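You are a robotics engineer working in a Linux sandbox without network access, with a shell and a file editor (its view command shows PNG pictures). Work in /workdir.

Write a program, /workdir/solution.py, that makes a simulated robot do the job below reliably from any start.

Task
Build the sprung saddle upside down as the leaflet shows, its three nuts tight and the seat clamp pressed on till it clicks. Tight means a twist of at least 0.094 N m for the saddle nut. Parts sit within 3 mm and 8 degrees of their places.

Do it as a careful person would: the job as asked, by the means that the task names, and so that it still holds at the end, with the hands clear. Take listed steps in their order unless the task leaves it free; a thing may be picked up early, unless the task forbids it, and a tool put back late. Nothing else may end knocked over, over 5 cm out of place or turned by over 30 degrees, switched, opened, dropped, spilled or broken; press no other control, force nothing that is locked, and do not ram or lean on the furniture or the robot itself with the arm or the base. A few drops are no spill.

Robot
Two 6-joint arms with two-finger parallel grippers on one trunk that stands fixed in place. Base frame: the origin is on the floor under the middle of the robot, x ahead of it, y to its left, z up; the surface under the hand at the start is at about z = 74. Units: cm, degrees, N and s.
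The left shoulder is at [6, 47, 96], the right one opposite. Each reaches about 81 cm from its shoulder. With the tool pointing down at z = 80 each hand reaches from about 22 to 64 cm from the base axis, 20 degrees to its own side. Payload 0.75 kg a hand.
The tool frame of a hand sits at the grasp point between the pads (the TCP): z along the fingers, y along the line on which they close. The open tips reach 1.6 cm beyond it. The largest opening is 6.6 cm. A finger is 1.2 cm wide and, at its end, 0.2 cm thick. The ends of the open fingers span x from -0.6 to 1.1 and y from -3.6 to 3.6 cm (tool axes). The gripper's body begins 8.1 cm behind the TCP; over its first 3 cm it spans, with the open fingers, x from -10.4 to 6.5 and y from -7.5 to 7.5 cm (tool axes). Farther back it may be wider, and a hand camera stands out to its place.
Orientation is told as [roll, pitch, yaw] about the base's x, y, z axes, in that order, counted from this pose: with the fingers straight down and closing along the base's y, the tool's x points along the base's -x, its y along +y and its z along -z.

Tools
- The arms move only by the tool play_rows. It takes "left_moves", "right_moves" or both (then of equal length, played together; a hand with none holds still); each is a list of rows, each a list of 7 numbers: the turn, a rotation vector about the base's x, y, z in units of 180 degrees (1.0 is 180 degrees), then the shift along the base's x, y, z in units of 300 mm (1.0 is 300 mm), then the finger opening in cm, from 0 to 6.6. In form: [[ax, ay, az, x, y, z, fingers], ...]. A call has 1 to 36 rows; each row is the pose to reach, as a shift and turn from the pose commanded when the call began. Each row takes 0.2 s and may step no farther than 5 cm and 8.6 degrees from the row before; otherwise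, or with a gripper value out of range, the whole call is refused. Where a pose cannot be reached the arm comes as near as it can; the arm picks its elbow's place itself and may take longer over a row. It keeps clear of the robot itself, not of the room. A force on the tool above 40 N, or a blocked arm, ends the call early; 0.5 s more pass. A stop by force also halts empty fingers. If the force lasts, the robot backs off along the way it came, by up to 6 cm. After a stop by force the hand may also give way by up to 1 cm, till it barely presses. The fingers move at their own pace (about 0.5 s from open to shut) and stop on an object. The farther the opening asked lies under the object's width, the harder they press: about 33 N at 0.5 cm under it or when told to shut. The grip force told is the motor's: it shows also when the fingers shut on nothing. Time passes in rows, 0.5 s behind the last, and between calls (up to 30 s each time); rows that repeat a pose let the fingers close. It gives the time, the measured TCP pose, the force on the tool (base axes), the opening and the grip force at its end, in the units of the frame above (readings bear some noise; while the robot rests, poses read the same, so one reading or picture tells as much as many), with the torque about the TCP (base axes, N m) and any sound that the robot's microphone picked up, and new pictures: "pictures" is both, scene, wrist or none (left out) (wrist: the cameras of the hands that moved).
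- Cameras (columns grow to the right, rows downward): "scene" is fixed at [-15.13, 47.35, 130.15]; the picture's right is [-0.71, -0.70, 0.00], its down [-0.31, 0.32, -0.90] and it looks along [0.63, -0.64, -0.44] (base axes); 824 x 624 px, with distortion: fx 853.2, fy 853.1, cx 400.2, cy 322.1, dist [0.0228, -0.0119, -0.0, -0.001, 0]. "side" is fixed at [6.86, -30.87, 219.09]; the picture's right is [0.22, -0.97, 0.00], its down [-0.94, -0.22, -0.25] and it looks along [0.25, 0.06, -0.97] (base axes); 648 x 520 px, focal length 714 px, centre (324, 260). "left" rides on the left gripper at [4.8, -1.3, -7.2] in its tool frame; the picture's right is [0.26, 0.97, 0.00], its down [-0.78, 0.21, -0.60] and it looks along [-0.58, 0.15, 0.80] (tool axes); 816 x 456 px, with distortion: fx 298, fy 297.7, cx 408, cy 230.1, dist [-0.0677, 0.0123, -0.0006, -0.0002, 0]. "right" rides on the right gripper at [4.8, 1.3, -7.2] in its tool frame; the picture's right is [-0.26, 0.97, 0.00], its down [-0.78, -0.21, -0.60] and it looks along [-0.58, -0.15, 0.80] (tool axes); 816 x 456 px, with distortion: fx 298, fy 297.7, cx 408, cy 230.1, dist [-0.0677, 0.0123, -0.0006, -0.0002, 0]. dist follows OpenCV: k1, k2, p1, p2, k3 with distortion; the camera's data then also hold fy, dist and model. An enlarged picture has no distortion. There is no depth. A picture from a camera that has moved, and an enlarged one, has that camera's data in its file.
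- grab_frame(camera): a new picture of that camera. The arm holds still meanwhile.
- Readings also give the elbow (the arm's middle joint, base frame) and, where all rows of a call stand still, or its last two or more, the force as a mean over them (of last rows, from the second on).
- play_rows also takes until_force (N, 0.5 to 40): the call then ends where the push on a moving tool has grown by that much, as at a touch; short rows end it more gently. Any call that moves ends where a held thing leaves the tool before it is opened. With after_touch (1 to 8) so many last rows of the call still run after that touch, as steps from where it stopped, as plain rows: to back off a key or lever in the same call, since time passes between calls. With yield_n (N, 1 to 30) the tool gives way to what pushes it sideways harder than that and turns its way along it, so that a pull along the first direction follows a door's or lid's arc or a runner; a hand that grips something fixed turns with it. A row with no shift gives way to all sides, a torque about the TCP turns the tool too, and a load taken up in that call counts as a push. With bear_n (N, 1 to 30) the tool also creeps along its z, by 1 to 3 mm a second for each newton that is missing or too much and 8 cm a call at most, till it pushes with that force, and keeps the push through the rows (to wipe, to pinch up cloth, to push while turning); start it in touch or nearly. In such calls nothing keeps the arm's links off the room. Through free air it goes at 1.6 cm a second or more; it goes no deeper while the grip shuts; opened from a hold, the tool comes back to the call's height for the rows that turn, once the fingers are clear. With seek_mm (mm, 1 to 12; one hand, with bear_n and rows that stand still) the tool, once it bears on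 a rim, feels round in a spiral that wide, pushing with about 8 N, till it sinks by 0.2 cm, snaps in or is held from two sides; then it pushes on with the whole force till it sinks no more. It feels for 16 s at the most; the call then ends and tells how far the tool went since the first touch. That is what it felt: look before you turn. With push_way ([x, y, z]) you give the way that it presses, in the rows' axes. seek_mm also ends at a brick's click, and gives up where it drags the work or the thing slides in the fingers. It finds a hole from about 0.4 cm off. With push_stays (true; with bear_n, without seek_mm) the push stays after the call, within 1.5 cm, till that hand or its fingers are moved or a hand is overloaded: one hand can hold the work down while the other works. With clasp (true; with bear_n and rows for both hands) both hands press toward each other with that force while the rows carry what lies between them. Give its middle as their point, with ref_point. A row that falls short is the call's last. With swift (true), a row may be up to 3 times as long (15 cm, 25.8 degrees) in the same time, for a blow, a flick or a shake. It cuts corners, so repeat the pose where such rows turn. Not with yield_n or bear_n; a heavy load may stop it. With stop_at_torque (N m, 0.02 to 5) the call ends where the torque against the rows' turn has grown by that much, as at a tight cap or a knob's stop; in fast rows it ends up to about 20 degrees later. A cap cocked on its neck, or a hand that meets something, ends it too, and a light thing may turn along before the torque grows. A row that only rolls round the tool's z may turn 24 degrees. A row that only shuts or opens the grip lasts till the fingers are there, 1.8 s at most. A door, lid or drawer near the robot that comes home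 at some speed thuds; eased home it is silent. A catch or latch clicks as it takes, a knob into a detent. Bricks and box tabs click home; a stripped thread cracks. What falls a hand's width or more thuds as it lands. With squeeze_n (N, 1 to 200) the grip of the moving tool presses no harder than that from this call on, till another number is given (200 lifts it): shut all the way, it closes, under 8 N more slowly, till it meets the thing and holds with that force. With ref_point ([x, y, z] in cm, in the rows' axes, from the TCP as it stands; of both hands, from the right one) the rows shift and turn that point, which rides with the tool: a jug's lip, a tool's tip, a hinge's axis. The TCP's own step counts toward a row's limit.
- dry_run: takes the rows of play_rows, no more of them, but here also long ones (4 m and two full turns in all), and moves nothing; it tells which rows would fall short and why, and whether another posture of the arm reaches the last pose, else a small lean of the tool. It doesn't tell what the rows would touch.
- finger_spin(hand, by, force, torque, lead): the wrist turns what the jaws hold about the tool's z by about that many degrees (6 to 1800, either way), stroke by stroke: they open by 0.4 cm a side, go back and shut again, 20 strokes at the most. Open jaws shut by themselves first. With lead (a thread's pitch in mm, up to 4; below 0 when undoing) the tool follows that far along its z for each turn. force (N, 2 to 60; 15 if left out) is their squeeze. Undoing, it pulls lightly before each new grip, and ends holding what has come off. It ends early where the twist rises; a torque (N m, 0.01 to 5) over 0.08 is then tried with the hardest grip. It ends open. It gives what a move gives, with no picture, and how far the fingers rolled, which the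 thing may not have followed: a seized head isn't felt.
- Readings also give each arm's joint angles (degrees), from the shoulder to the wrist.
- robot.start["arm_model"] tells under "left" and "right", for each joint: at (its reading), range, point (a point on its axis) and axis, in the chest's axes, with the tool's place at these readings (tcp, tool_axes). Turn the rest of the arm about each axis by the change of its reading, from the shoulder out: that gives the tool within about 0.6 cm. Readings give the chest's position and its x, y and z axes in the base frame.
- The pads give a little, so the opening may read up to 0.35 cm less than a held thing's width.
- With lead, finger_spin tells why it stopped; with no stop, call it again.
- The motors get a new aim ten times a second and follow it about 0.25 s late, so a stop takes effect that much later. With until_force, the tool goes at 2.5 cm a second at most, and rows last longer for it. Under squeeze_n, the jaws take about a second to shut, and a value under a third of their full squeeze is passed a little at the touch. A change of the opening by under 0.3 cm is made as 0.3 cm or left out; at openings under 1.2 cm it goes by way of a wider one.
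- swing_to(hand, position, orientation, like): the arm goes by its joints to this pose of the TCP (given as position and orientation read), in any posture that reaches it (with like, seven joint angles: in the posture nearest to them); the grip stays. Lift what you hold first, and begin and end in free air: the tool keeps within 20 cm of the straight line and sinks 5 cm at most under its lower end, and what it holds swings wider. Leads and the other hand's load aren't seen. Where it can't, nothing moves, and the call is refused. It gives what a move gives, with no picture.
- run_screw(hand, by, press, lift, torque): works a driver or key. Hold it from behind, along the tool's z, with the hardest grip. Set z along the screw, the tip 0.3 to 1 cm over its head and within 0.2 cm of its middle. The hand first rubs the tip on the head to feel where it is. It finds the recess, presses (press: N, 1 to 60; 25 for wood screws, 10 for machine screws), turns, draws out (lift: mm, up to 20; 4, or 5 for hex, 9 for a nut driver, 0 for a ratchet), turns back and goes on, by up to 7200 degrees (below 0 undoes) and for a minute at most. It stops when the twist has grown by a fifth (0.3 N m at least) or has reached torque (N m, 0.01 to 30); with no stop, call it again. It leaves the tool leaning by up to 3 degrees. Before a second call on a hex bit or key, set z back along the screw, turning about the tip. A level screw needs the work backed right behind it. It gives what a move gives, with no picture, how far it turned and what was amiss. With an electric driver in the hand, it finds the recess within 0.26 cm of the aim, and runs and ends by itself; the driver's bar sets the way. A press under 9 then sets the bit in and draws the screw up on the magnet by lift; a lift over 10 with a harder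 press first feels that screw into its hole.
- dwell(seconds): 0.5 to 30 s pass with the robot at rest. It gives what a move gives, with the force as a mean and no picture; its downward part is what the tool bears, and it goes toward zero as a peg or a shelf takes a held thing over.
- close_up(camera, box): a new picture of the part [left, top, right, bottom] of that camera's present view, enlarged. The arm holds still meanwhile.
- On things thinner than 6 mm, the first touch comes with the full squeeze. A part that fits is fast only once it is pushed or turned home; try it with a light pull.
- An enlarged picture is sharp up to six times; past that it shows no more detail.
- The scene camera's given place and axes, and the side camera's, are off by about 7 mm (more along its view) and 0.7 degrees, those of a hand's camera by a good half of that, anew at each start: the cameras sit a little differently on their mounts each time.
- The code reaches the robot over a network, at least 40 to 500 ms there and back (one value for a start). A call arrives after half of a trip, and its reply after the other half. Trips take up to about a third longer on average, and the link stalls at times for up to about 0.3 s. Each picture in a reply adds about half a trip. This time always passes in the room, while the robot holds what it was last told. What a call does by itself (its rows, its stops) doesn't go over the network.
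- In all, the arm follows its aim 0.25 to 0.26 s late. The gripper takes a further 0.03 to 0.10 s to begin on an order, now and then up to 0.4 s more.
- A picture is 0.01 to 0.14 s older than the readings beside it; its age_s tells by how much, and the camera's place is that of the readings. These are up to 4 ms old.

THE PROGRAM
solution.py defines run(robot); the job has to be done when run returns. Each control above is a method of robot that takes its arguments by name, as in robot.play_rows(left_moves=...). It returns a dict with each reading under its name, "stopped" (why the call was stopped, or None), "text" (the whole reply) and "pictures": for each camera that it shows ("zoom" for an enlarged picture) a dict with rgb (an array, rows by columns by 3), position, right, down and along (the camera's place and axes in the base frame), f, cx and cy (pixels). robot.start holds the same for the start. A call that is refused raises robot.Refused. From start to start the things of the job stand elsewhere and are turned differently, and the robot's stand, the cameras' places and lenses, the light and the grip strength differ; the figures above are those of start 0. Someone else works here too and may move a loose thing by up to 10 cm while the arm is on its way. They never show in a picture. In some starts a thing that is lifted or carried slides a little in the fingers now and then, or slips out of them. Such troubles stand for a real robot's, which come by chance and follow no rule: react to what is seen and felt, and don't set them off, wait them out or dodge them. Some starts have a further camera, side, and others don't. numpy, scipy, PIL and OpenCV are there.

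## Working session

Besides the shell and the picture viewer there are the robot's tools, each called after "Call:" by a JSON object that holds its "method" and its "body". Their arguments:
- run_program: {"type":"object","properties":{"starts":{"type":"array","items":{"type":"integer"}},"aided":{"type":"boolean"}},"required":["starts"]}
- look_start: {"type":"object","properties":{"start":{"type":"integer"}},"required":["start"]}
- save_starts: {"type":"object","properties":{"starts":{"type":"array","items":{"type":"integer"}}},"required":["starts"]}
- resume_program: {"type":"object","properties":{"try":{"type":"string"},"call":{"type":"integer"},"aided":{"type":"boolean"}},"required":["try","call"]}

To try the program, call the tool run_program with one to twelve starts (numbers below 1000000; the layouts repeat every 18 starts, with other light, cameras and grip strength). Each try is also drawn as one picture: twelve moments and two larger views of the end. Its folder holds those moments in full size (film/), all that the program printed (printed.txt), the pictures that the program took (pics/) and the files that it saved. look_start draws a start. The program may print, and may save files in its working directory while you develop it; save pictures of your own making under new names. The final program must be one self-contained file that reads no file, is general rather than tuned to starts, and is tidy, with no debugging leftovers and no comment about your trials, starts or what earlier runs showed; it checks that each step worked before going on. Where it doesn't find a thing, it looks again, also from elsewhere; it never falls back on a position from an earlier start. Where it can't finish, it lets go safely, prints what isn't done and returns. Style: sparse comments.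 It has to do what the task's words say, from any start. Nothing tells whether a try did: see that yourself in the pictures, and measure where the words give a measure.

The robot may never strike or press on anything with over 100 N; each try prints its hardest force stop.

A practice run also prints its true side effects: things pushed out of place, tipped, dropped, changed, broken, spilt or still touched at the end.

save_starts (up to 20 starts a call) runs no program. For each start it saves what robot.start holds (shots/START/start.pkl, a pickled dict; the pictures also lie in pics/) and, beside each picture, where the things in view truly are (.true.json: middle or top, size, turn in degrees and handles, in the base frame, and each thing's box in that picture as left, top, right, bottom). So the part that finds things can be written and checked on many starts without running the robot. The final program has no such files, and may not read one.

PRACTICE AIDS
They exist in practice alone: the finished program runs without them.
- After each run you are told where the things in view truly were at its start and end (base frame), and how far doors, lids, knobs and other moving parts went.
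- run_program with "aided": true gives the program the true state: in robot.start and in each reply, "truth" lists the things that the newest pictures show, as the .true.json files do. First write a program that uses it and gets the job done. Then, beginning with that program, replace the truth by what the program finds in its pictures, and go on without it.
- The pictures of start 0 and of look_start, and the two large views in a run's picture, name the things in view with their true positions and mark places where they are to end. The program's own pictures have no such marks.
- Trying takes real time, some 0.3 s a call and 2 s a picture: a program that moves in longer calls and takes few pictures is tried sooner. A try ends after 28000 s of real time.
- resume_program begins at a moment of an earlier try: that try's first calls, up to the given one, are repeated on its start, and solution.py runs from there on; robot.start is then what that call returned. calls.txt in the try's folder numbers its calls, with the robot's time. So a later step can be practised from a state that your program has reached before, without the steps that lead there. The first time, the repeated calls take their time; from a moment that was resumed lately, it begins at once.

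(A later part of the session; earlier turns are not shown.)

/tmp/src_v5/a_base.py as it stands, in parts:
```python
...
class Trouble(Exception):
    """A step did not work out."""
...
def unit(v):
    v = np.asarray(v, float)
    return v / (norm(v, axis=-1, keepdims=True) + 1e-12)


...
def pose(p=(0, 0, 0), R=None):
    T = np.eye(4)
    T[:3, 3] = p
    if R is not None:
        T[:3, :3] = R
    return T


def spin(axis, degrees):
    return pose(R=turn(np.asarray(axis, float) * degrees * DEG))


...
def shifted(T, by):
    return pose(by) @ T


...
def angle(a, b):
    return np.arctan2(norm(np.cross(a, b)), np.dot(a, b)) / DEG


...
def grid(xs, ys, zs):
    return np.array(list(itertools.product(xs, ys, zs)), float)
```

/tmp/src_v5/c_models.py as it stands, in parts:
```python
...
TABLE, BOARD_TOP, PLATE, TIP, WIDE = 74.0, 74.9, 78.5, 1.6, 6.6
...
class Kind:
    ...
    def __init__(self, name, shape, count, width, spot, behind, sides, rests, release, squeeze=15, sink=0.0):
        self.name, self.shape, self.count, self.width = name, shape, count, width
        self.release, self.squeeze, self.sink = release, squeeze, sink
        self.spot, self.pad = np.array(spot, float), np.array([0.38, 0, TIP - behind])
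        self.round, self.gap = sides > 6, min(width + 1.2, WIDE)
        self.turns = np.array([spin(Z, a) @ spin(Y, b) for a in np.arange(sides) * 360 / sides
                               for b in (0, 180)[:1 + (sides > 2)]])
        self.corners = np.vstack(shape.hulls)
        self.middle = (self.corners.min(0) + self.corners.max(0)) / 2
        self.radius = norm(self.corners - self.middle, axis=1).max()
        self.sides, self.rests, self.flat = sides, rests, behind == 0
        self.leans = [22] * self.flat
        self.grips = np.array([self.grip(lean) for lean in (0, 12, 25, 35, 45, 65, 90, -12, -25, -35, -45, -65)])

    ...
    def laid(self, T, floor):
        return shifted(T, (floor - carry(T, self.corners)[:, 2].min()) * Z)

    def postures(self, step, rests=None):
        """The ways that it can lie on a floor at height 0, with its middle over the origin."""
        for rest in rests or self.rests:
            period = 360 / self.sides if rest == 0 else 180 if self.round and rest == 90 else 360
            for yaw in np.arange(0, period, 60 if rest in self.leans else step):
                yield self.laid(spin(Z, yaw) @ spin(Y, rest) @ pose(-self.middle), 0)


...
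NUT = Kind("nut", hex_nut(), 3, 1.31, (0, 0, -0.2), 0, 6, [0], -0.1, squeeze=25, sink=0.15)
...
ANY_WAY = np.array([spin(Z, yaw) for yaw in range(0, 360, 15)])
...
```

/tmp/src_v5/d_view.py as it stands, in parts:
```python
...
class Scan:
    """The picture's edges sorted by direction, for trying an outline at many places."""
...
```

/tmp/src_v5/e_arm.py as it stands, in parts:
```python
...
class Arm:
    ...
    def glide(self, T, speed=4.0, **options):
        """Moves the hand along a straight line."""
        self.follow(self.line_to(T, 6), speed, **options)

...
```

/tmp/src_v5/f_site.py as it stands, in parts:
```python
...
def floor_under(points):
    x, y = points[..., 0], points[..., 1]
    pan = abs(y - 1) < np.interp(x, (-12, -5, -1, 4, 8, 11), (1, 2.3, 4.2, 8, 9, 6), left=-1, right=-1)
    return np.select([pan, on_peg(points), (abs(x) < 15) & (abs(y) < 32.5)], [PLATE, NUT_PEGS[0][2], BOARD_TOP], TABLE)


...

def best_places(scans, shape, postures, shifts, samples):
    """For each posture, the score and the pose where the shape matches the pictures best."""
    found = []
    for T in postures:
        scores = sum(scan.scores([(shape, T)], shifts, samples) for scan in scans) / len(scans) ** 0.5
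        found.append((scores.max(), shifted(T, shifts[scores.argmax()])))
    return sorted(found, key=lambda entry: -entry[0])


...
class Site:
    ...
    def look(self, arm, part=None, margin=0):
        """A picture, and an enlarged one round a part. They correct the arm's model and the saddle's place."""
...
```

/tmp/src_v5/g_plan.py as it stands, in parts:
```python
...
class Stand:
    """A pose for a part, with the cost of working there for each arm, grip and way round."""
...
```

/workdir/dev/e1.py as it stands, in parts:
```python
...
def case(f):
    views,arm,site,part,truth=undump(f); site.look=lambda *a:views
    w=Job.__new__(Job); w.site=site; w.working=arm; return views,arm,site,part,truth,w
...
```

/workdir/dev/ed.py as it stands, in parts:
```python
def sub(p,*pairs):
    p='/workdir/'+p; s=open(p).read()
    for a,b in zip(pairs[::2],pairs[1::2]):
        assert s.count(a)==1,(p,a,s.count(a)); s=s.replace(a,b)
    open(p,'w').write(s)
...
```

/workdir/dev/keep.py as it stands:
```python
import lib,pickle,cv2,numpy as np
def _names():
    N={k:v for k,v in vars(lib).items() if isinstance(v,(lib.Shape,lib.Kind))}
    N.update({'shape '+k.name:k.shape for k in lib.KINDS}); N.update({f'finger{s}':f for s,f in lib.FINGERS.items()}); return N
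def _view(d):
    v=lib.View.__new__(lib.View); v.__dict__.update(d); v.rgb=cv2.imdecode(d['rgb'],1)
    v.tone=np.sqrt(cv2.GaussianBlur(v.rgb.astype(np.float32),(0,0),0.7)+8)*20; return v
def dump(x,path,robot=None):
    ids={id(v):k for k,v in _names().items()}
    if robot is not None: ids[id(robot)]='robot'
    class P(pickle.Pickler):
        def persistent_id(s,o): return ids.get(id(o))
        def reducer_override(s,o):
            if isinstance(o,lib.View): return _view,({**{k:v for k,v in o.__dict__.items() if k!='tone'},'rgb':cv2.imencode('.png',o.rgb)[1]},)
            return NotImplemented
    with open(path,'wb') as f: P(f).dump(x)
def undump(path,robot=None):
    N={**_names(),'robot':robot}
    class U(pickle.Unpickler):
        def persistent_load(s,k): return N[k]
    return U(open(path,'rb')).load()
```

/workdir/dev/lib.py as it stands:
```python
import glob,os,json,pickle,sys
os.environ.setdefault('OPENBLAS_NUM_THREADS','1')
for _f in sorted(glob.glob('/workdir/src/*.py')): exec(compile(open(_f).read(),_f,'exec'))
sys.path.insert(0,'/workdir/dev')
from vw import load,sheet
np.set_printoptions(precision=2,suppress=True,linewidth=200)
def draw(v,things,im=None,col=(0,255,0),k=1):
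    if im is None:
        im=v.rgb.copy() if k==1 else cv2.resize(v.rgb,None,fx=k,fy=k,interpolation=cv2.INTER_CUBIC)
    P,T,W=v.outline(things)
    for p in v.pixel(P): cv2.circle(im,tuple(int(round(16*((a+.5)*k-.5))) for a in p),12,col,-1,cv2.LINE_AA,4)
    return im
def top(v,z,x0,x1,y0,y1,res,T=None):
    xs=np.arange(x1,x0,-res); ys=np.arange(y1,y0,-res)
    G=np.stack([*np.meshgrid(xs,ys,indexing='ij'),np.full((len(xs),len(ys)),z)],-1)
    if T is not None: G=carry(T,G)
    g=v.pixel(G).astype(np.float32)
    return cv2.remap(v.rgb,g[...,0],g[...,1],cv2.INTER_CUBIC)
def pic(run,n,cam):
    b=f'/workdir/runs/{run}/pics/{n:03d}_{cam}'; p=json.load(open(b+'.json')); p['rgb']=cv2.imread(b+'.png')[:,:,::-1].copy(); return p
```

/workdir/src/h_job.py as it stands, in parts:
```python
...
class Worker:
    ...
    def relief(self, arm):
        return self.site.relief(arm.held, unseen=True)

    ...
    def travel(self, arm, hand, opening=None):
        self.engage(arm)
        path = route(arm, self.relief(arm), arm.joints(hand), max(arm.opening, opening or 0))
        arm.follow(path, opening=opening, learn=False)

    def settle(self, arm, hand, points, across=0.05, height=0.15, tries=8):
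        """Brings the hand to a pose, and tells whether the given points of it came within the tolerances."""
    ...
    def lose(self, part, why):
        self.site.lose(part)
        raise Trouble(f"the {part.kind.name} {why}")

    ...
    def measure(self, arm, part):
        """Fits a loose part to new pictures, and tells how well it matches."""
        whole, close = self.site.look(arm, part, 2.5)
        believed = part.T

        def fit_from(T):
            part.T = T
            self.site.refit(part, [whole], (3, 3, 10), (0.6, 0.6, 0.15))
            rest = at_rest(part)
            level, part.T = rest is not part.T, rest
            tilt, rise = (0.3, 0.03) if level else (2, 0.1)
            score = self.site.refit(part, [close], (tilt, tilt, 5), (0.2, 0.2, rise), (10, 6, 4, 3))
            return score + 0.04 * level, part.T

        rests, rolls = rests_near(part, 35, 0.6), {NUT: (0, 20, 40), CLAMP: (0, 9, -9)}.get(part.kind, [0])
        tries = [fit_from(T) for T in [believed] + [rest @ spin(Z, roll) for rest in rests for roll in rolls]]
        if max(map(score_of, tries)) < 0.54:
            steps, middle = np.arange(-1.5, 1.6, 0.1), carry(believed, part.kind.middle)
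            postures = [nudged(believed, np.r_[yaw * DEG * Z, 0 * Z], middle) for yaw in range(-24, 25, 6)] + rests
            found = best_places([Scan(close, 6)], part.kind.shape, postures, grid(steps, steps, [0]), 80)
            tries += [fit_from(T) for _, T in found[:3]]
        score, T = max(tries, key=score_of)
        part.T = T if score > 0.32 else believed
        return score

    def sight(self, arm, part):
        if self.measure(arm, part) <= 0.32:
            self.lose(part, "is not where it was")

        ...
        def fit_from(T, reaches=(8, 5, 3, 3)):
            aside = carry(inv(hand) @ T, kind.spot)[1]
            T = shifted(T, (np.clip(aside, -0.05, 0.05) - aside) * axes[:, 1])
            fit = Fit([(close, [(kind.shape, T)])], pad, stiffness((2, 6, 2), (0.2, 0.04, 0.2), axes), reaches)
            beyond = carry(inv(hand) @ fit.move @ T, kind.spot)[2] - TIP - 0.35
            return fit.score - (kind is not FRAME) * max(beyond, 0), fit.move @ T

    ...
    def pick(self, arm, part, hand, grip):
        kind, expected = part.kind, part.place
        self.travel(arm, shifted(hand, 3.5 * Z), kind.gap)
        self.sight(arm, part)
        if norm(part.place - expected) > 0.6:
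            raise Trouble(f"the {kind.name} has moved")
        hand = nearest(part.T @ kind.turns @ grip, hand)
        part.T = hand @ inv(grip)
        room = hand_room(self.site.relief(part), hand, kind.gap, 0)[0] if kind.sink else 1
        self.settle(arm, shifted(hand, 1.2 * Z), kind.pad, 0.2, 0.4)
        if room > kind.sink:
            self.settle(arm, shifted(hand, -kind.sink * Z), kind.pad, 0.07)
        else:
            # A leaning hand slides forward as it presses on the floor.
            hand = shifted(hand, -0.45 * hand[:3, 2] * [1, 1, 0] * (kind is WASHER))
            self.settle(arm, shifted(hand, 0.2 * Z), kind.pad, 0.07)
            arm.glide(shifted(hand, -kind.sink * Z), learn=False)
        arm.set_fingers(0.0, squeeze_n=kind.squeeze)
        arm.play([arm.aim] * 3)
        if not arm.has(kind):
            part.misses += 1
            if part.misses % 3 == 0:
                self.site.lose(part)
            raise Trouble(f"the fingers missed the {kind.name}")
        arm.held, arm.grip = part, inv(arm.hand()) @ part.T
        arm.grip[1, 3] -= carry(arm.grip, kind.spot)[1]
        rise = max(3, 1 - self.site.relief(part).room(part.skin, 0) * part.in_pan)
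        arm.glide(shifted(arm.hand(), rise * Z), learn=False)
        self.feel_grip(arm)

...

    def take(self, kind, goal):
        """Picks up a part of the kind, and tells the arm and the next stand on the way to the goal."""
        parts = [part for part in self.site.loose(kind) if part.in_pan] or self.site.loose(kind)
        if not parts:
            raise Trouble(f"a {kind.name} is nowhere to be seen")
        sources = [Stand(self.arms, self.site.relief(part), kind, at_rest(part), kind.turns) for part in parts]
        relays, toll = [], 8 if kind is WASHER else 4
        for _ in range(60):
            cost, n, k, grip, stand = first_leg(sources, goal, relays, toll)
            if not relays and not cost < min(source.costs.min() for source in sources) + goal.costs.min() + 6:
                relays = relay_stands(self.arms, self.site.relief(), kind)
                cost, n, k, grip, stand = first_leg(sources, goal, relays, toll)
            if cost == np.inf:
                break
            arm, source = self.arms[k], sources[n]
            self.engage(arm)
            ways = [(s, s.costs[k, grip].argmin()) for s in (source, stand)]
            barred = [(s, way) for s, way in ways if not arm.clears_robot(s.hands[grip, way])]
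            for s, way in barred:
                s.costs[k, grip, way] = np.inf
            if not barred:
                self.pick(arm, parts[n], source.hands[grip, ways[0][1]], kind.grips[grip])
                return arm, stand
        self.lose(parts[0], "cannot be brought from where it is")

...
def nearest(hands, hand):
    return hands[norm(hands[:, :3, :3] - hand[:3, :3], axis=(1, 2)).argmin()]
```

View /tmp/m.png

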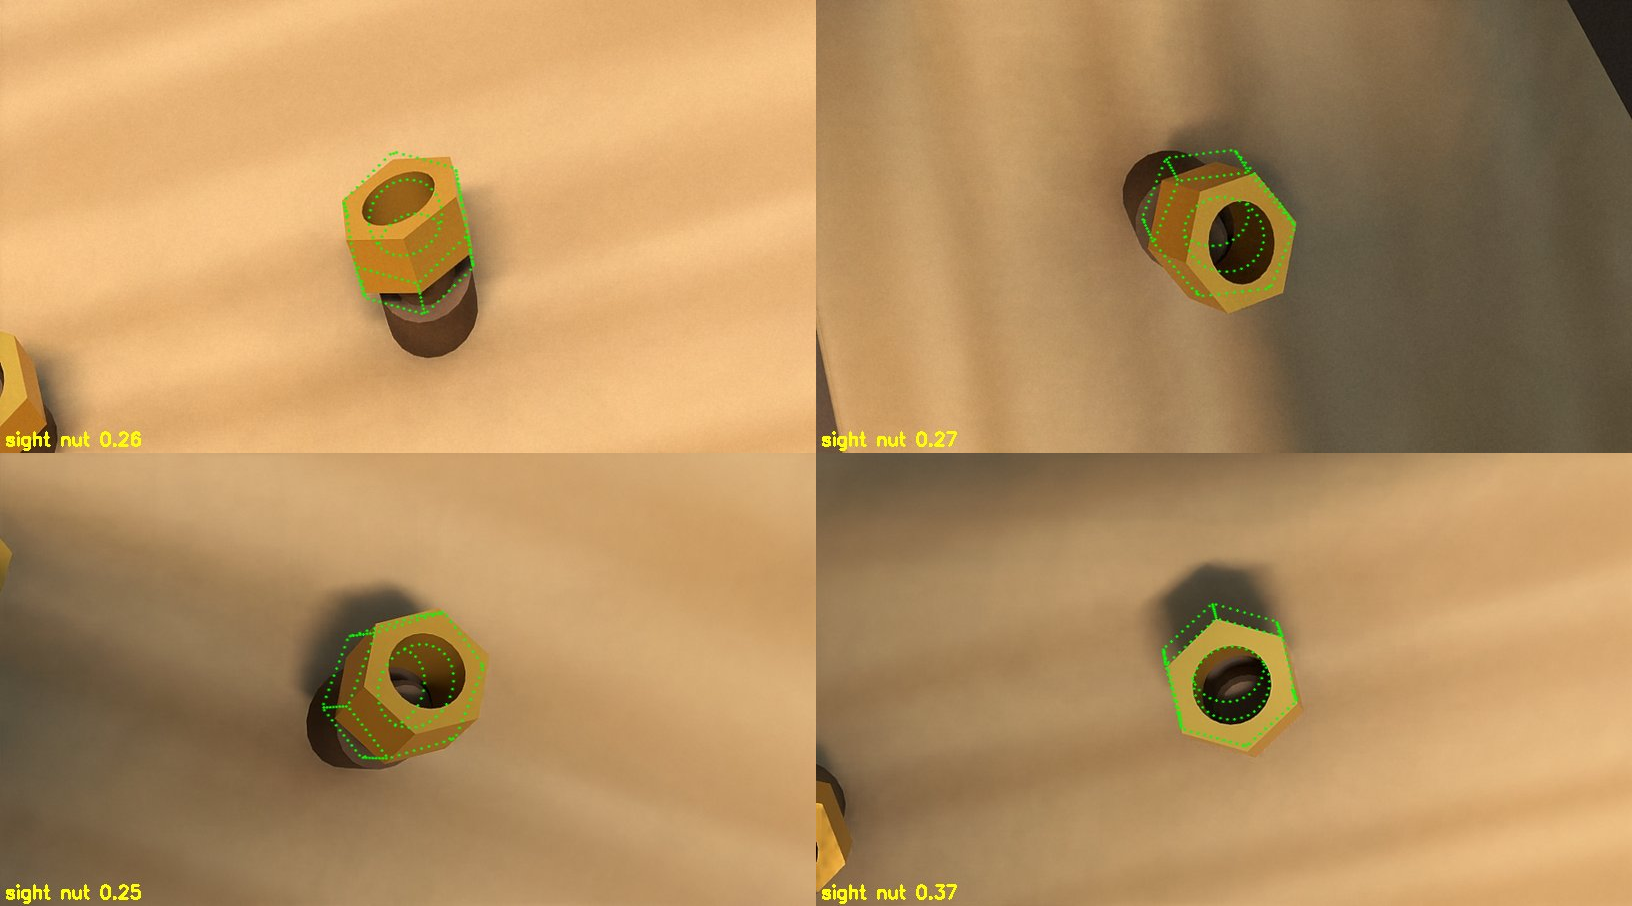

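```bash
cd /workdir; cp -r src /tmp/src_v6; cat dev/ed.py dev/e1.py; python - <<'E'
import sys; sys.path.insert(0,'dev')
from ed import *
E
awk 'length>120{print FILENAME": "FNR": "length}' src/*.py
```

```text
def sub(p,*pairs):
    p='/workdir/'+p; s=open(p).read()
    for a,b in zip(pairs[::2],pairs[1::2]):
        assert s.count(a)==1,(p,a,s.count(a)); s=s.replace(a,b)
    open(p,'w').write(s)
def between(p,a,b,new):
    p='/workdir/'+p; s=open(p).read(); assert s.count(a)==1,(a,s.count(a)); i=s.index(a); j=s.index(b,i+1) if b else len(s)
    open(p,'w').write(s[:i]+new+s[j:])
# python e1.py what kind [runs] : close fits against the truth
from lib import *
import lib,time
from keep import undump
TN={'cushion':'spring cushion','spring':'coil spring','spacer':'nose spacer','washer':'saddle washer','nut':'saddle nut','rail frame':'rail frame','seat clamp':'seat clamp'}
def board(f):
    run=f.split('/')[-2] if '/data/' in f else f.split('/')[-3]
    n=int(run.split('start')[1])%18
    from aid import truth
    return np.array([t for t in truth(n) if t['name']=='saddle board'][0]['centre'])*[1,1,0]
def case(f):
    views,arm,site,part,truth=undump(f); site.look=lambda *a:views
    w=Job.__new__(Job); w.site=site; w.working=arm; return views,arm,site,part,truth,w
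def error(f,part,truth):
    B=[t for t in truth if t['name']=='saddle board']; B=np.array(B[0]['centre'])*[1,1,0] if B else board(f)
    c=[t for t in truth if t['name']==TN[part.kind.name]]
    if not c: return np.full(3,np.nan),np.nan
    t=min(c,key=lambda t:norm(np.array(t['centre'])-B-part.place)); a=angle(part.T[:3,2],Z)
    tt=t.get('tilt') or 0
    return part.place-np.array(t['centre'])+B, min(a,180-a)-min(tt,180-tt)
def files(what): return sorted(glob.glob(f'/workdir/data/*/*_{what}.pkl')+glob.glob(f'/workdir/runs/*/cases/*_{what.replace("sight","measure")}.pkl'))
if __name__=='__main__':
    what=sys.argv[1]; want=sys.argv[2] if len(sys.argv)>2 else ''; pat=sys.argv[3] if len(sys.argv)>3 else ''; rows={}; ims=[]
    for f in files(what):
        if pat not in f: continue
        views,arm,site,part,truth,w=case(f)
        if want not in part.kind.name: continue
        t=time.process_time(); score=0
        try:
            if what=='sight': score=w.measure(arm,part)
            elif what=='feel_grip': score=w.feel_grip(arm)[0]
        except Trouble as e: print(f[14:],e)
        t=time.process_time()-t; e,dt=error(f,part,truth)
        rows.setdefault(part.kind.name,[]).append([score,norm(e[:2]),e[2],dt,t])
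        if norm(e[:2])>.22 or abs(e[2])>.2 or abs(dt)>4.5 or score<.45:
            print(f[14:],part.kind.name,round(score,2),e,round(dt,1)); im=draw(views[1],[part.thing]); cv2.putText(im,f[18:-14]+f' {score:.2f}',(5,25),0,.8,(255,255,0),2); ims.append(im)
    for k,r in rows.items():
        r=np.array(r); print(k,len(r),'score',np.percentile(r[:,0],[0,10,50]),'xy',np.nanpercentile(r[:,1],[50,90,100]),'z',np.nanpercentile(r[:,2],[0,10,50,90,100]),'tilt',np.nanpercentile(abs(r[:,3]),[50,90,100]),'cpu',r[:,4].mean().round(2))
    if ims: sheet(ims[:20],4,'/tmp/a.png',w=400)
src/c_models.py: 113: 124
src/d_view.py: 58: 132
src/e_arm.py: 50: 133
src/e_arm.py: 156: 126
src/e_arm.py: 172: 122
src/e_arm.py: 176: 123
src/f_site.py: 33: 121
src/f_site.py: 169: 123
src/f_site.py: 217: 130
src/f_site.py: 218: 135
src/f_site.py: 241: 124
src/f_site.py: 265: 125
src/g_plan.py: 8: 124
src/g_plan.py: 26: 154
src/g_plan.py: 93: 127
src/h_job.py: 266: 121
src/i_steps.py: 103: 122
```

```bash
cd /workdir; python - <<'E'
import sys; sys.path.insert(0,'dev')
from ed import *
sub('src/c_models.py',
"""        self.leans = [22] * self.flat
""","""        self.leans = [22] * self.flat + [90] * (sides == 6)
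""",
"""            period = 360 / self.sides if rest == 0 else 180 if self.round and rest == 90 else 360
            for yaw in np.arange(0, period, 60 if rest in self.leans else step):
                yield self.laid(spin(Z, yaw) @ spin(Y, rest) @ pose(-self.middle), 0)
""","""            period = 360 / self.sides if rest == 0 else 180 if self.sides > 2 and rest == 90 else 360
            roll = spin(Z, 30 * (self.sides == 6 and rest == 90))
            for yaw in np.arange(0, period, 60 if 0 < rest < 90 and self.flat else step):
                yield self.laid(spin(Z, yaw) @ spin(Y, rest) @ roll @ pose(-self.middle), 0)
""",
"self.round, self.gap = sides > 6, min(width + 1.2, WIDE)","self.gap = min(width + 1.2, WIDE)")
sub('src/f_site.py',
"""def best_places(""","""def askew(part):
    \"\"\"Poses in which a flat part may lean on something, or a nut may stand on its side.\"\"\"
    kind, nut = part.kind, part.kind is NUT
    turns = grid(range(0, 360, 30), (15, 30, 45, 90)[:3 * kind.flat + nut], (0, 15, 30, 45)[:1 + 3 * nut])
    return [kind.laid(pose(part.place) @ spin(Z, yaw) @ spin(Y, pitch) @ spin(Z, roll), floor_under(part.place))
            for yaw, pitch, roll in turns]


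def best_places(""")
sub('src/h_job.py',
"""            found = best_places([Scan(close, 6)], part.kind.shape, postures, grid(steps, steps, [0]), 80)
            tries += [fit_from(T) for _, T in found[:3]]
""","""            part.T, scan = believed, Scan(close, 6)
            for group in (postures, askew(part)):
                found = best_places([scan], part.kind.shape, group, grid(steps, steps, [0]), 80)
                tries += [fit_from(T) for _, T in found[:3]]
""",
"""        kind, expected = part.kind, part.place
        self.travel(arm, shifted(hand, 3.5 * Z), kind.gap)
        self.sight(arm, part)
        if norm(part.place - expected) > 0.6:
            raise Trouble(f"the {kind.name} has moved")
        hand = nearest(part.T @ kind.turns @ grip, hand)
""","""        kind, place, way = part.kind, part.place, hand[:3, 2]
        self.travel(arm, shifted(hand, 3.5 * Z), kind.gap)
        self.sight(arm, part)
        hand = nearest(part.T @ kind.turns @ grip, hand)
        if norm(part.place - place) > 0.6 or angle(hand[:3, 2], way) > 15:
            raise Trouble(f"the {kind.name} lies otherwise than it seemed")
""",
"""    def take(self, kind, goal):""","""    def topple(self, nut):
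        \"\"\"Pushes over a nut that stands on its side.\"\"\"
        ways = np.outer((1.6, -1.6), unit(nut.T[:3, 2] * [1, 1, 0]))
        stands = [Stand(self.arms, self.site.relief(), NUT, pose(nut.place + 0.3 * Z - way), ANY_WAY) for way in ways]
        costs = np.array([stand.costs for stand in stands])
        side, k, grip, heading = np.unravel_index(costs.argmin(), costs.shape)
        if costs.min() < np.inf:
            arm, hand = self.arms[k], stands[side].hands[grip, heading]
            self.travel(arm, shifted(hand, 3 * Z), 0.0)
            self.site.look(arm)
            self.settle(arm, hand, NUT.pad, 0.15)
            arm.glide(shifted(hand, 1.3 * ways[side]), learn=False)
        self.lose(nut, "stood on its side")

    def take(self, kind, goal):""",
"""        sources = [Stand(""","""        if kind is NUT and abs(parts[0].T[2, 2]) < 0.4:
            self.topple(parts[0])
        sources = [Stand(""")
E
grep -n "\.round\b" src/*.py | grep -v np.round; time python dev/e1.py sight nut 031_start8
```

```text
src/f_site.py:194:        reaches = np.geomspace(np.clip(4 * spread, 6, 16), 3, 4).round().astype(int)
031_start8/cases/0122_measure.pkl nut 0.64 [-0.06 -0.01 -0.07] -12.9
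031_start8/cases/0221_measure.pkl nut 0.65 [-0.05 -0.01 -0.07] -12.7
031_start8/cases/0255_measure.pkl nut 0.18 [-0.24  5.32 -0.57] -24.5
031_start8/cases/0258_measure.pkl nut 0.23 [-0.24  5.38 -0.58] -26.3
031_start8/cases/0261_measure.pkl nut 0.25 [ 6.72  5.36 -0.18] -29.0
031_start8/cases/0317_measure.pkl nut 0.59 [-0.05 -0.01 -0.06] -12.7
nut 23 score [0.18 0.31 0.69] xy [0.07 4.28 8.59] z [-0.58 -0.16  0.07  0.12  0.15] tilt [ 0.62 22.19 29.  ] cpu 1.03
real	0m24.558s
user	0m24.293s
sys	0m0.184s
```

```bash
cd /workdir; cat dev/v3.py; ls runs/*/views_*.pkl data/*/views* 2>/dev/null | wc -l; (time python dev/e1.py sight "" "" > /tmp/e1.txt 2>&1) 2>&1 | grep real; tail -40 /tmp/e1.txt
```

```text
from aid import *
from keep import *
import time
for run in sys.argv[1:]:
    views,low,high,site=undump(sorted(glob.glob(f'/workdir/runs/{run}/views_*.pkl'),key=lambda f:int(f.split('_')[-1][:-4]))[0])
    site.mistaken=[]; site.last_lost=None; t=time.process_time(); D=site.find_parts(views,low,high); t=time.process_time()-t
    P=true_parts(int(run.split('start')[1]))[0]
    ok=lambda p:any(k is p.kind and norm(p.place-carry(Ts[0],k.middle))<.5 for k,Ts in P)
    out=['SURE WRONG '+p.kind.name for p in site.parts if not ok(p)]
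    for p in D:
        if site.accepts(p):
            out.append(p.kind.name+('' if ok(p) else f'(false {p.place.round()})'))
            if ok(p): site.parts.append(p)
    print(run,f'{t:.0f}s',out,'missing',[k.name for k in KINDS if site.missing(k)],flush=True)
111
real	2m7.744s
021_start5/0179_sight.pkl spring 0.43 [ 0.03 -0.02  0.06] -0.1
021_start7/0100_sight.pkl cushion 0.04 [8.83 0.48 0.06] 0.2
021_start7/0496_sight.pkl washer 0.45 [-0.02  0.07 -0.  ] 0.1
022_start0/cases/0094_measure.pkl cushion 0.05 [-8.26  3.18  0.  ] 0.0
022_start0/cases/0110_measure.pkl cushion 0.44 [0.11 0.   0.02] 0.1
022_start0/cases/0334_measure.pkl washer 0.45 [0.02 0.07 0.  ] 0.0
022_start1/cases/0298_measure.pkl washer 0.42 [-0.    0.06  0.01] 0.0
022_start3/cases/0075_measure.pkl cushion 0.09 [-5.52  0.66  0.05] 0.1
022_start4/cases/0231_measure.pkl spacer 0.75 [ 0.26 -0.14 -0.04] -0.2
022_start7/cases/0160_measure.pkl spring 0.07 [-8.58 -2.73 -0.06] 0.1
022_start7/cases/0349_measure.pkl washer 0.41 [-0.03  0.06  0.01] 0.1
029_start368/cases/0172_measure.pkl spring 0.07 [-7.72 -0.83 -0.03] 0.3
029_start368/cases/0486_measure.pkl washer 0.4 [ 0.01 -0.    0.  ] 0.1
029_start375/cases/0088_measure.pkl cushion 0.75 [0.03 0.37 0.03] 0.2
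029_start377/cases/0093_measure.pkl cushion 0.21 [0.02 0.01 0.  ] 0.0
029_start377/cases/0112_measure.pkl cushion 0.28 [-0.01  0.    0.03] 0.2
029_start377/cases/0173_measure.pkl spring 0.59 [ 0.14 -0.26  0.02] 0.1
029_start377/cases/0232_measure.pkl spring 0.08 [ 1.94 -6.55  0.  ] 0.0
029_start377/cases/0286_measure.pkl spacer 0.48 [ 0.   -0.36  0.01] -0.1
029_start377/cases/0794_measure.pkl nut 0.68 [ 0.11 -0.21  0.05] 0.1
031_start0/cases/0130_measure.pkl washer 0.42 [-0.01  0.04  0.01] 0.1
031_start14/cases/0199_measure.pkl seat clamp 0.49 [-0.15 -0.14 -0.03] 9.9
031_start15/cases/0142_measure.pkl washer 0.43 [ 0.02 -0.01  0.  ] 0.0
031_start16/cases/0184_measure.pkl spring 0.3 [-0.01 -0.03  0.  ] 0.0
031_start16/cases/0214_measure.pkl spring 0.07 [-4.13 -7.81 -0.  ] 0.1
031_start4/cases/0148_measure.pkl washer 0.41 [ 0.05 -0.01 -0.  ] 0.0
031_start7/cases/0174_measure.pkl spacer 0.05 [ 5.39 -0.8   0.  ] 0.0
031_start8/cases/0122_measure.pkl nut 0.64 [-0.06 -0.01 -0.07] -12.9
031_start8/cases/0221_measure.pkl nut 0.65 [-0.05 -0.01 -0.07] -12.7
031_start8/cases/0255_measure.pkl nut 0.18 [-0.24  5.32 -0.57] -24.5
031_start8/cases/0258_measure.pkl nut 0.23 [-0.24  5.38 -0.58] -26.3
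031_start8/cases/0261_measure.pkl nut 0.25 [ 6.72  5.36 -0.18] -29.0
031_start8/cases/0317_measure.pkl nut 0.59 [-0.05 -0.01 -0.06] -12.7
cushion 92 score [0.04 0.51 0.68] xy [0.05 0.11 8.85] z [-0.04  0.    0.03  0.05  0.14] tilt [0.16 0.23 0.57] cpu 0.11
spring 112 score [0.07 0.53 0.66] xy [0.07 0.15 9.01] z [-0.06 -0.04 -0.01  0.02  0.06] tilt [0.14 0.31 0.44] cpu 0.08
spacer 40 score [0.05 0.6  0.74] xy [0.04 0.1  5.45] z [-0.04  0.01  0.02  0.03  0.04] tilt [0.05 0.17 0.31] cpu 0.06
rail frame 30 score [0.62 0.65 0.73] xy [0.06 0.08 0.09] z [0.02 0.06 0.12 0.16 0.19] tilt [0.28 0.71 0.85] cpu 0.09
washer 84 score [0.4  0.46 0.53] xy [0.05 0.08 0.13] z [-0.03 -0.02  0.    0.01  0.02] tilt [0.06 0.14 0.18] cpu 0.29
nut 191 score [0.18 0.6  0.67] xy [0.05 0.08 8.59] z [-0.58  0.01  0.02  0.04  0.15] tilt [ 0.08  0.4  29.  ] cpu 0.24
seat clamp 78 score [0.1  0.52 0.59] xy [ 0.05  0.12 29.9 ] z [-0.22 -0.05  0.02  0.04  0.12] tilt [0.12 0.32 9.9 ] cpu 0.28
```

```bash
cd /workdir; grep -v "reg \|settled" runs/029_start377/log.txt | sed -n 1,60p | cut -c1-170; python - <<'E'
import sys; sys.path.insert(0,'dev')
from e1 import *
ims=[]
for f in ('029_start377/cases/0093','029_start377/cases/0112','031_start16/cases/0184','029_start368/cases/0486'):
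    views,arm,site,part,truth,w=case('/workdir/runs/'+f+'_measure.pkl'); s=w.measure(arm,part); print(f,s)
    ims.append(np.hstack([views[1].rgb,draw(views[1],[part.thing])]))
cv2.imwrite('/tmp/m.png',cv2.resize(np.vstack(ims)[:,:,::-1],None,fx=.8,fy=.8))
E
```

```text
[36 58s]   find_parts cpu 21.6 missing ['nut', 'seat clamp'] leaflet (array([29.93, -0.12]), 2)
[36 58s]      found rail frame [ -5.11 -28.68  75.52] yaw 26 tilt 10.0 err [-0.01  0.02  0.12] yaw -64.0 tilt 10
[36 58s]      found cushion [13.72 28.61 75.3 ] yaw -0 tilt 0.0 err [0.02 0.01 0.  ] yaw -90.0 tilt 0
[36 58s]      found cushion [ 1.82 18.33 75.3 ] yaw 0 tilt 0.0 err [0.02 0.03 0.  ] yaw -25.0 tilt 0
[36 58s]      found spring [13.54 15.45 77.4 ] yaw -0 tilt 0.0 err [0.04 0.05 0.  ] yaw 141.0 tilt 0
[36 58s]      found spring [-12.1   37.01  76.5 ] yaw 0 tilt 0.0 err [0.   0.01 0.  ] yaw 29.0 tilt 0
[36 58s]      found spacer [-16.99  25.67  74.99] yaw 176 tilt 90.0 err [ 0.11 -0.03 -0.01] yaw 85.0 tilt 90
[36 58s]      found washer [-3.49 23.53 75.8 ] yaw -0 tilt 0.0 err [0.01 0.03 0.  ] yaw -90.0 tilt 0
[36 58s]      found washer [-3.49 29.02 75.8 ] yaw -0 tilt 0.0 err [0.01 0.02 0.  ] yaw -90.0 tilt 0
[36 58s]      doubtful 10
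[39 86s]    sight 0.63 find_parts nut [-10.52  28.99  76.03] yaw -0 tilt 0.0 err [-0.02 -0.01  0.03] yaw -90.0 tilt 0
[42 88s]    sight 0.67 find_parts nut [-10.5   23.44  76.04] yaw 60 tilt 0.1 err [ 0.   -0.06  0.04] yaw -90.0 tilt 0
[45 90s]    sight 0.62 find_parts nut [-10.49  17.94  76.04] yaw 60 tilt 0.1 err [ 0.01 -0.06  0.04] yaw -90.0 tilt 0
[49 100s]    sight 0.55 find_parts seat clamp [-10.   -12.47  76.63] yaw 0 tilt 0.1 err [0.   0.03 0.03] yaw -90.0 tilt 0
[50 102s] CHECKPOINT 0 cushion on the right stud cpu 33
[52 102s]   pick right cushion [ 1.82 18.33 75.3 ] yaw 0 tilt 0.0 err [0.02 0.03 0.  ] yaw -25.0 tilt 0 lean 25 q [53. 64. 43. -2. 48. 12.]
[55 107s]    sight 0.67 sight cushion [ 1.77 18.28 75.34] yaw 0 tilt 0.2 err [-0.03 -0.02  0.04] yaw -25.0 tilt 0
[66 121s]    grip 0.55 open 3.8 at [ 0.72 -0.02  2.02] cushion [ 1.91 18.35 78.17] yaw 46 tilt 1.3 err [ 0.11  0.05 -0.03] yaw -25.0 tilt 0
[70 126s]    grip 0.53 open 3.8 at [ 0.72 -0.03  2.03] cushion [ 7.25 -5.12 88.73] yaw 0 tilt 0.5 err [ 0.05 -0.02 -0.07] yaw -70.0 tilt 2
[70 126s]      aim thread [0.35 9.83] [-1.1, -1.4, -0.7]
[73 129s]    grip 0.53 open 3.8 at [ 0.72 -0.02  2.03] cushion [ 7.14 -4.88 87.22] yaw -0 tilt 0.2 err [ 0.04  0.02 -0.08] yaw -70.0 tilt 2
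[73 129s]      aim thread [0.13 8.32] [0.5, 0.9, -0.9]
[75 136s]      wriggled 0.1 [-0.5 -0.2  0.1]
[77 136s]    grip 0.53 open 3.8 at [ 0.7  -0.02  2.02] cushion [ 7.15 -4.88 86.09] yaw 0 tilt 4.2 err [ 0.05  0.02 -0.01] yaw -71.0 tilt 3
[77 136s]      aim thread [0.05 7.19] [1.0, 0.7, -1.2]
[82 145s]    grip 0.6 open 3.8 at [ 0.69 -0.02  2.02] cushion [ 7.19 -4.88 79.39] yaw 0 tilt 4.7 err [ 0.09  0.02 -0.11] yaw -71.0 tilt 3
[82 145s]      aim lower [0.17 0.49] [3.1, 4.5, 0.7]
[86 150s]    seat 0.82 off 0.07 cushion [ 7.07 -4.86 78.97] yaw -1 tilt 0.7 err [-0.03  0.04  0.07] yaw -71.0 tilt 0 saddle [-0.12  0.01] -0.5
[86 150s] >> done: cushion on the right stud
[87 151s] CHECKPOINT 1 cushion on the left stud cpu 40
[90 156s]   pick left cushion [13.72 28.61 75.3 ] yaw -0 tilt 0.0 err [0.02 0.01 0.  ] yaw -90.0 tilt 0 lean 35 q [-22.  52.  73. -41.  40.  85.]
[93 160s]    sight 0.2 sight cushion [13.72 28.61 75.3 ] yaw -0 tilt 0.0 err [0.02 0.01 0.  ] yaw -90.0 tilt 0
[93 160s] >> the cushion is not where it was
[93 160s]   recover
[96 165s]   survey ['left'] [ 0.72 15.61] [25.   41.61] 99 4
[104 181s]   find_parts cpu 1.0 missing ['cushion'] leaflet (array([29.93, -0.12]), 2)
[104 181s]      doubtful 2
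[107 185s]    sight 0.71 find_parts cushion [13.69 28.6  75.33] yaw 60 tilt 0.2 err [-0.01  0.    0.03] yaw -90.0 tilt 0
[109 185s]   pick left cushion [13.69 28.6  75.33] yaw 60 tilt 0.2 err [-0.01  0.    0.03] yaw -90.0 tilt 0 lean 35 q [-22.  52.  73. -41.  40.  85.]
[112 190s]    sight 0.28 sight cushion [13.69 28.6  75.33] yaw 60 tilt 0.2 err [-0.01  0.    0.03] yaw -90.0 tilt 0
[112 190s] >> the cushion is not where it was
[112 190s]   recover
[115 195s]   survey ['left'] [ 0.69 15.6 ] [25.  41.6] 99 4
[123 215s]   find_parts cpu 1.0 missing ['cushion'] leaflet (array([29.93, -0.12]), 2)
[123 215s]      doubtful 2
[126 221s]    sight 0.67 find_parts cushion [13.72 28.67 75.3 ] yaw -0 tilt 0.1 err [ 0.02  0.07 -0.  ] yaw -90.0 tilt 0
[128 221s]   pick left cushion [13.72 28.67 75.3 ] yaw -0 tilt 0.1 err [ 0.02  0.07 -0.  ] yaw -90.0 tilt 0 lean 35 q [-22.  52.  72. -41.  41.  85.]
[131 228s]    sight 0.46 sight cushion [13.73 28.52 75.33] yaw 18 tilt 0.1 err [ 0.03 -0.08  0.03] yaw -90.0 tilt 0
[138 236s]    grip 0.66 open 3.78 at [0.71 0.02 1.88] cushion [13.94 28.46 78.41] yaw -72 tilt 1.5 err [ 0.14 -0.14  0.11] yaw -90.0 tilt 0
[142 240s]    grip 0.65 open 3.78 at [0.72 0.03 1.9 ] cushion [ 6.99  6.67 88.73] yaw -46 tilt 0.2 err [ 0.19 -0.13  0.03] yaw -63.0 tilt 1
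[142 240s]      aim thread [0.24 9.83] [-5.3, 6.4, -2.3]
[148 246s]    grip 0.58 open 3.78 at [0.72 0.03 1.89] cushion [ 7.14  6.82 87.23] yaw -45 tilt 0.5 err [ 0.14 -0.08  0.03] yaw -63.0 tilt 2
[148 246s]      aim thread [0.14 8.33] [-4.2, 5.8, -2.6]
[150 254s]      wriggled 0.1 [ 0.1 -0.  -0.1]
[152 254s]    grip 0.66 open 3.8 at [0.64 0.03 1.87] cushion [ 7.21  6.74 86.15] yaw -46 tilt 16.3 err [ 0.11 -0.16  0.05] yaw -62.0 tilt 15
[152 254s]      aim thread [0.02 7.25] [6.9, -7.3, 0.1]
[153 259s]      wriggled 0.18 [-0.7  1.8 -4.6]
[155 259s]    grip 0.64 open 3.8 at [0.66 0.03 1.86] cushion [ 7.13  6.98 85.5 ] yaw -46 tilt 11.7 err [ 0.13 -0.12 -0.  ] yaw -61.0 tilt 11
[155 259s]      aim thread [0.13 6.6 ] [0.0, -0.2, -3.6]
[160 267s]    grip 0.7 open 3.78 at [0.68 0.02 1.83] cushion [ 7.12  7.03 80.01] yaw -46 tilt 6.6 err [ 0.12 -0.07  0.01] yaw -60.0 tilt 6
029_start377/cases/0093 0.20653850074212263
029_start377/cases/0112 0.27873545190840626
031_start16/cases/0184 0.2965052660999299
029_start368/cases/0486 0.39934587276306044
```

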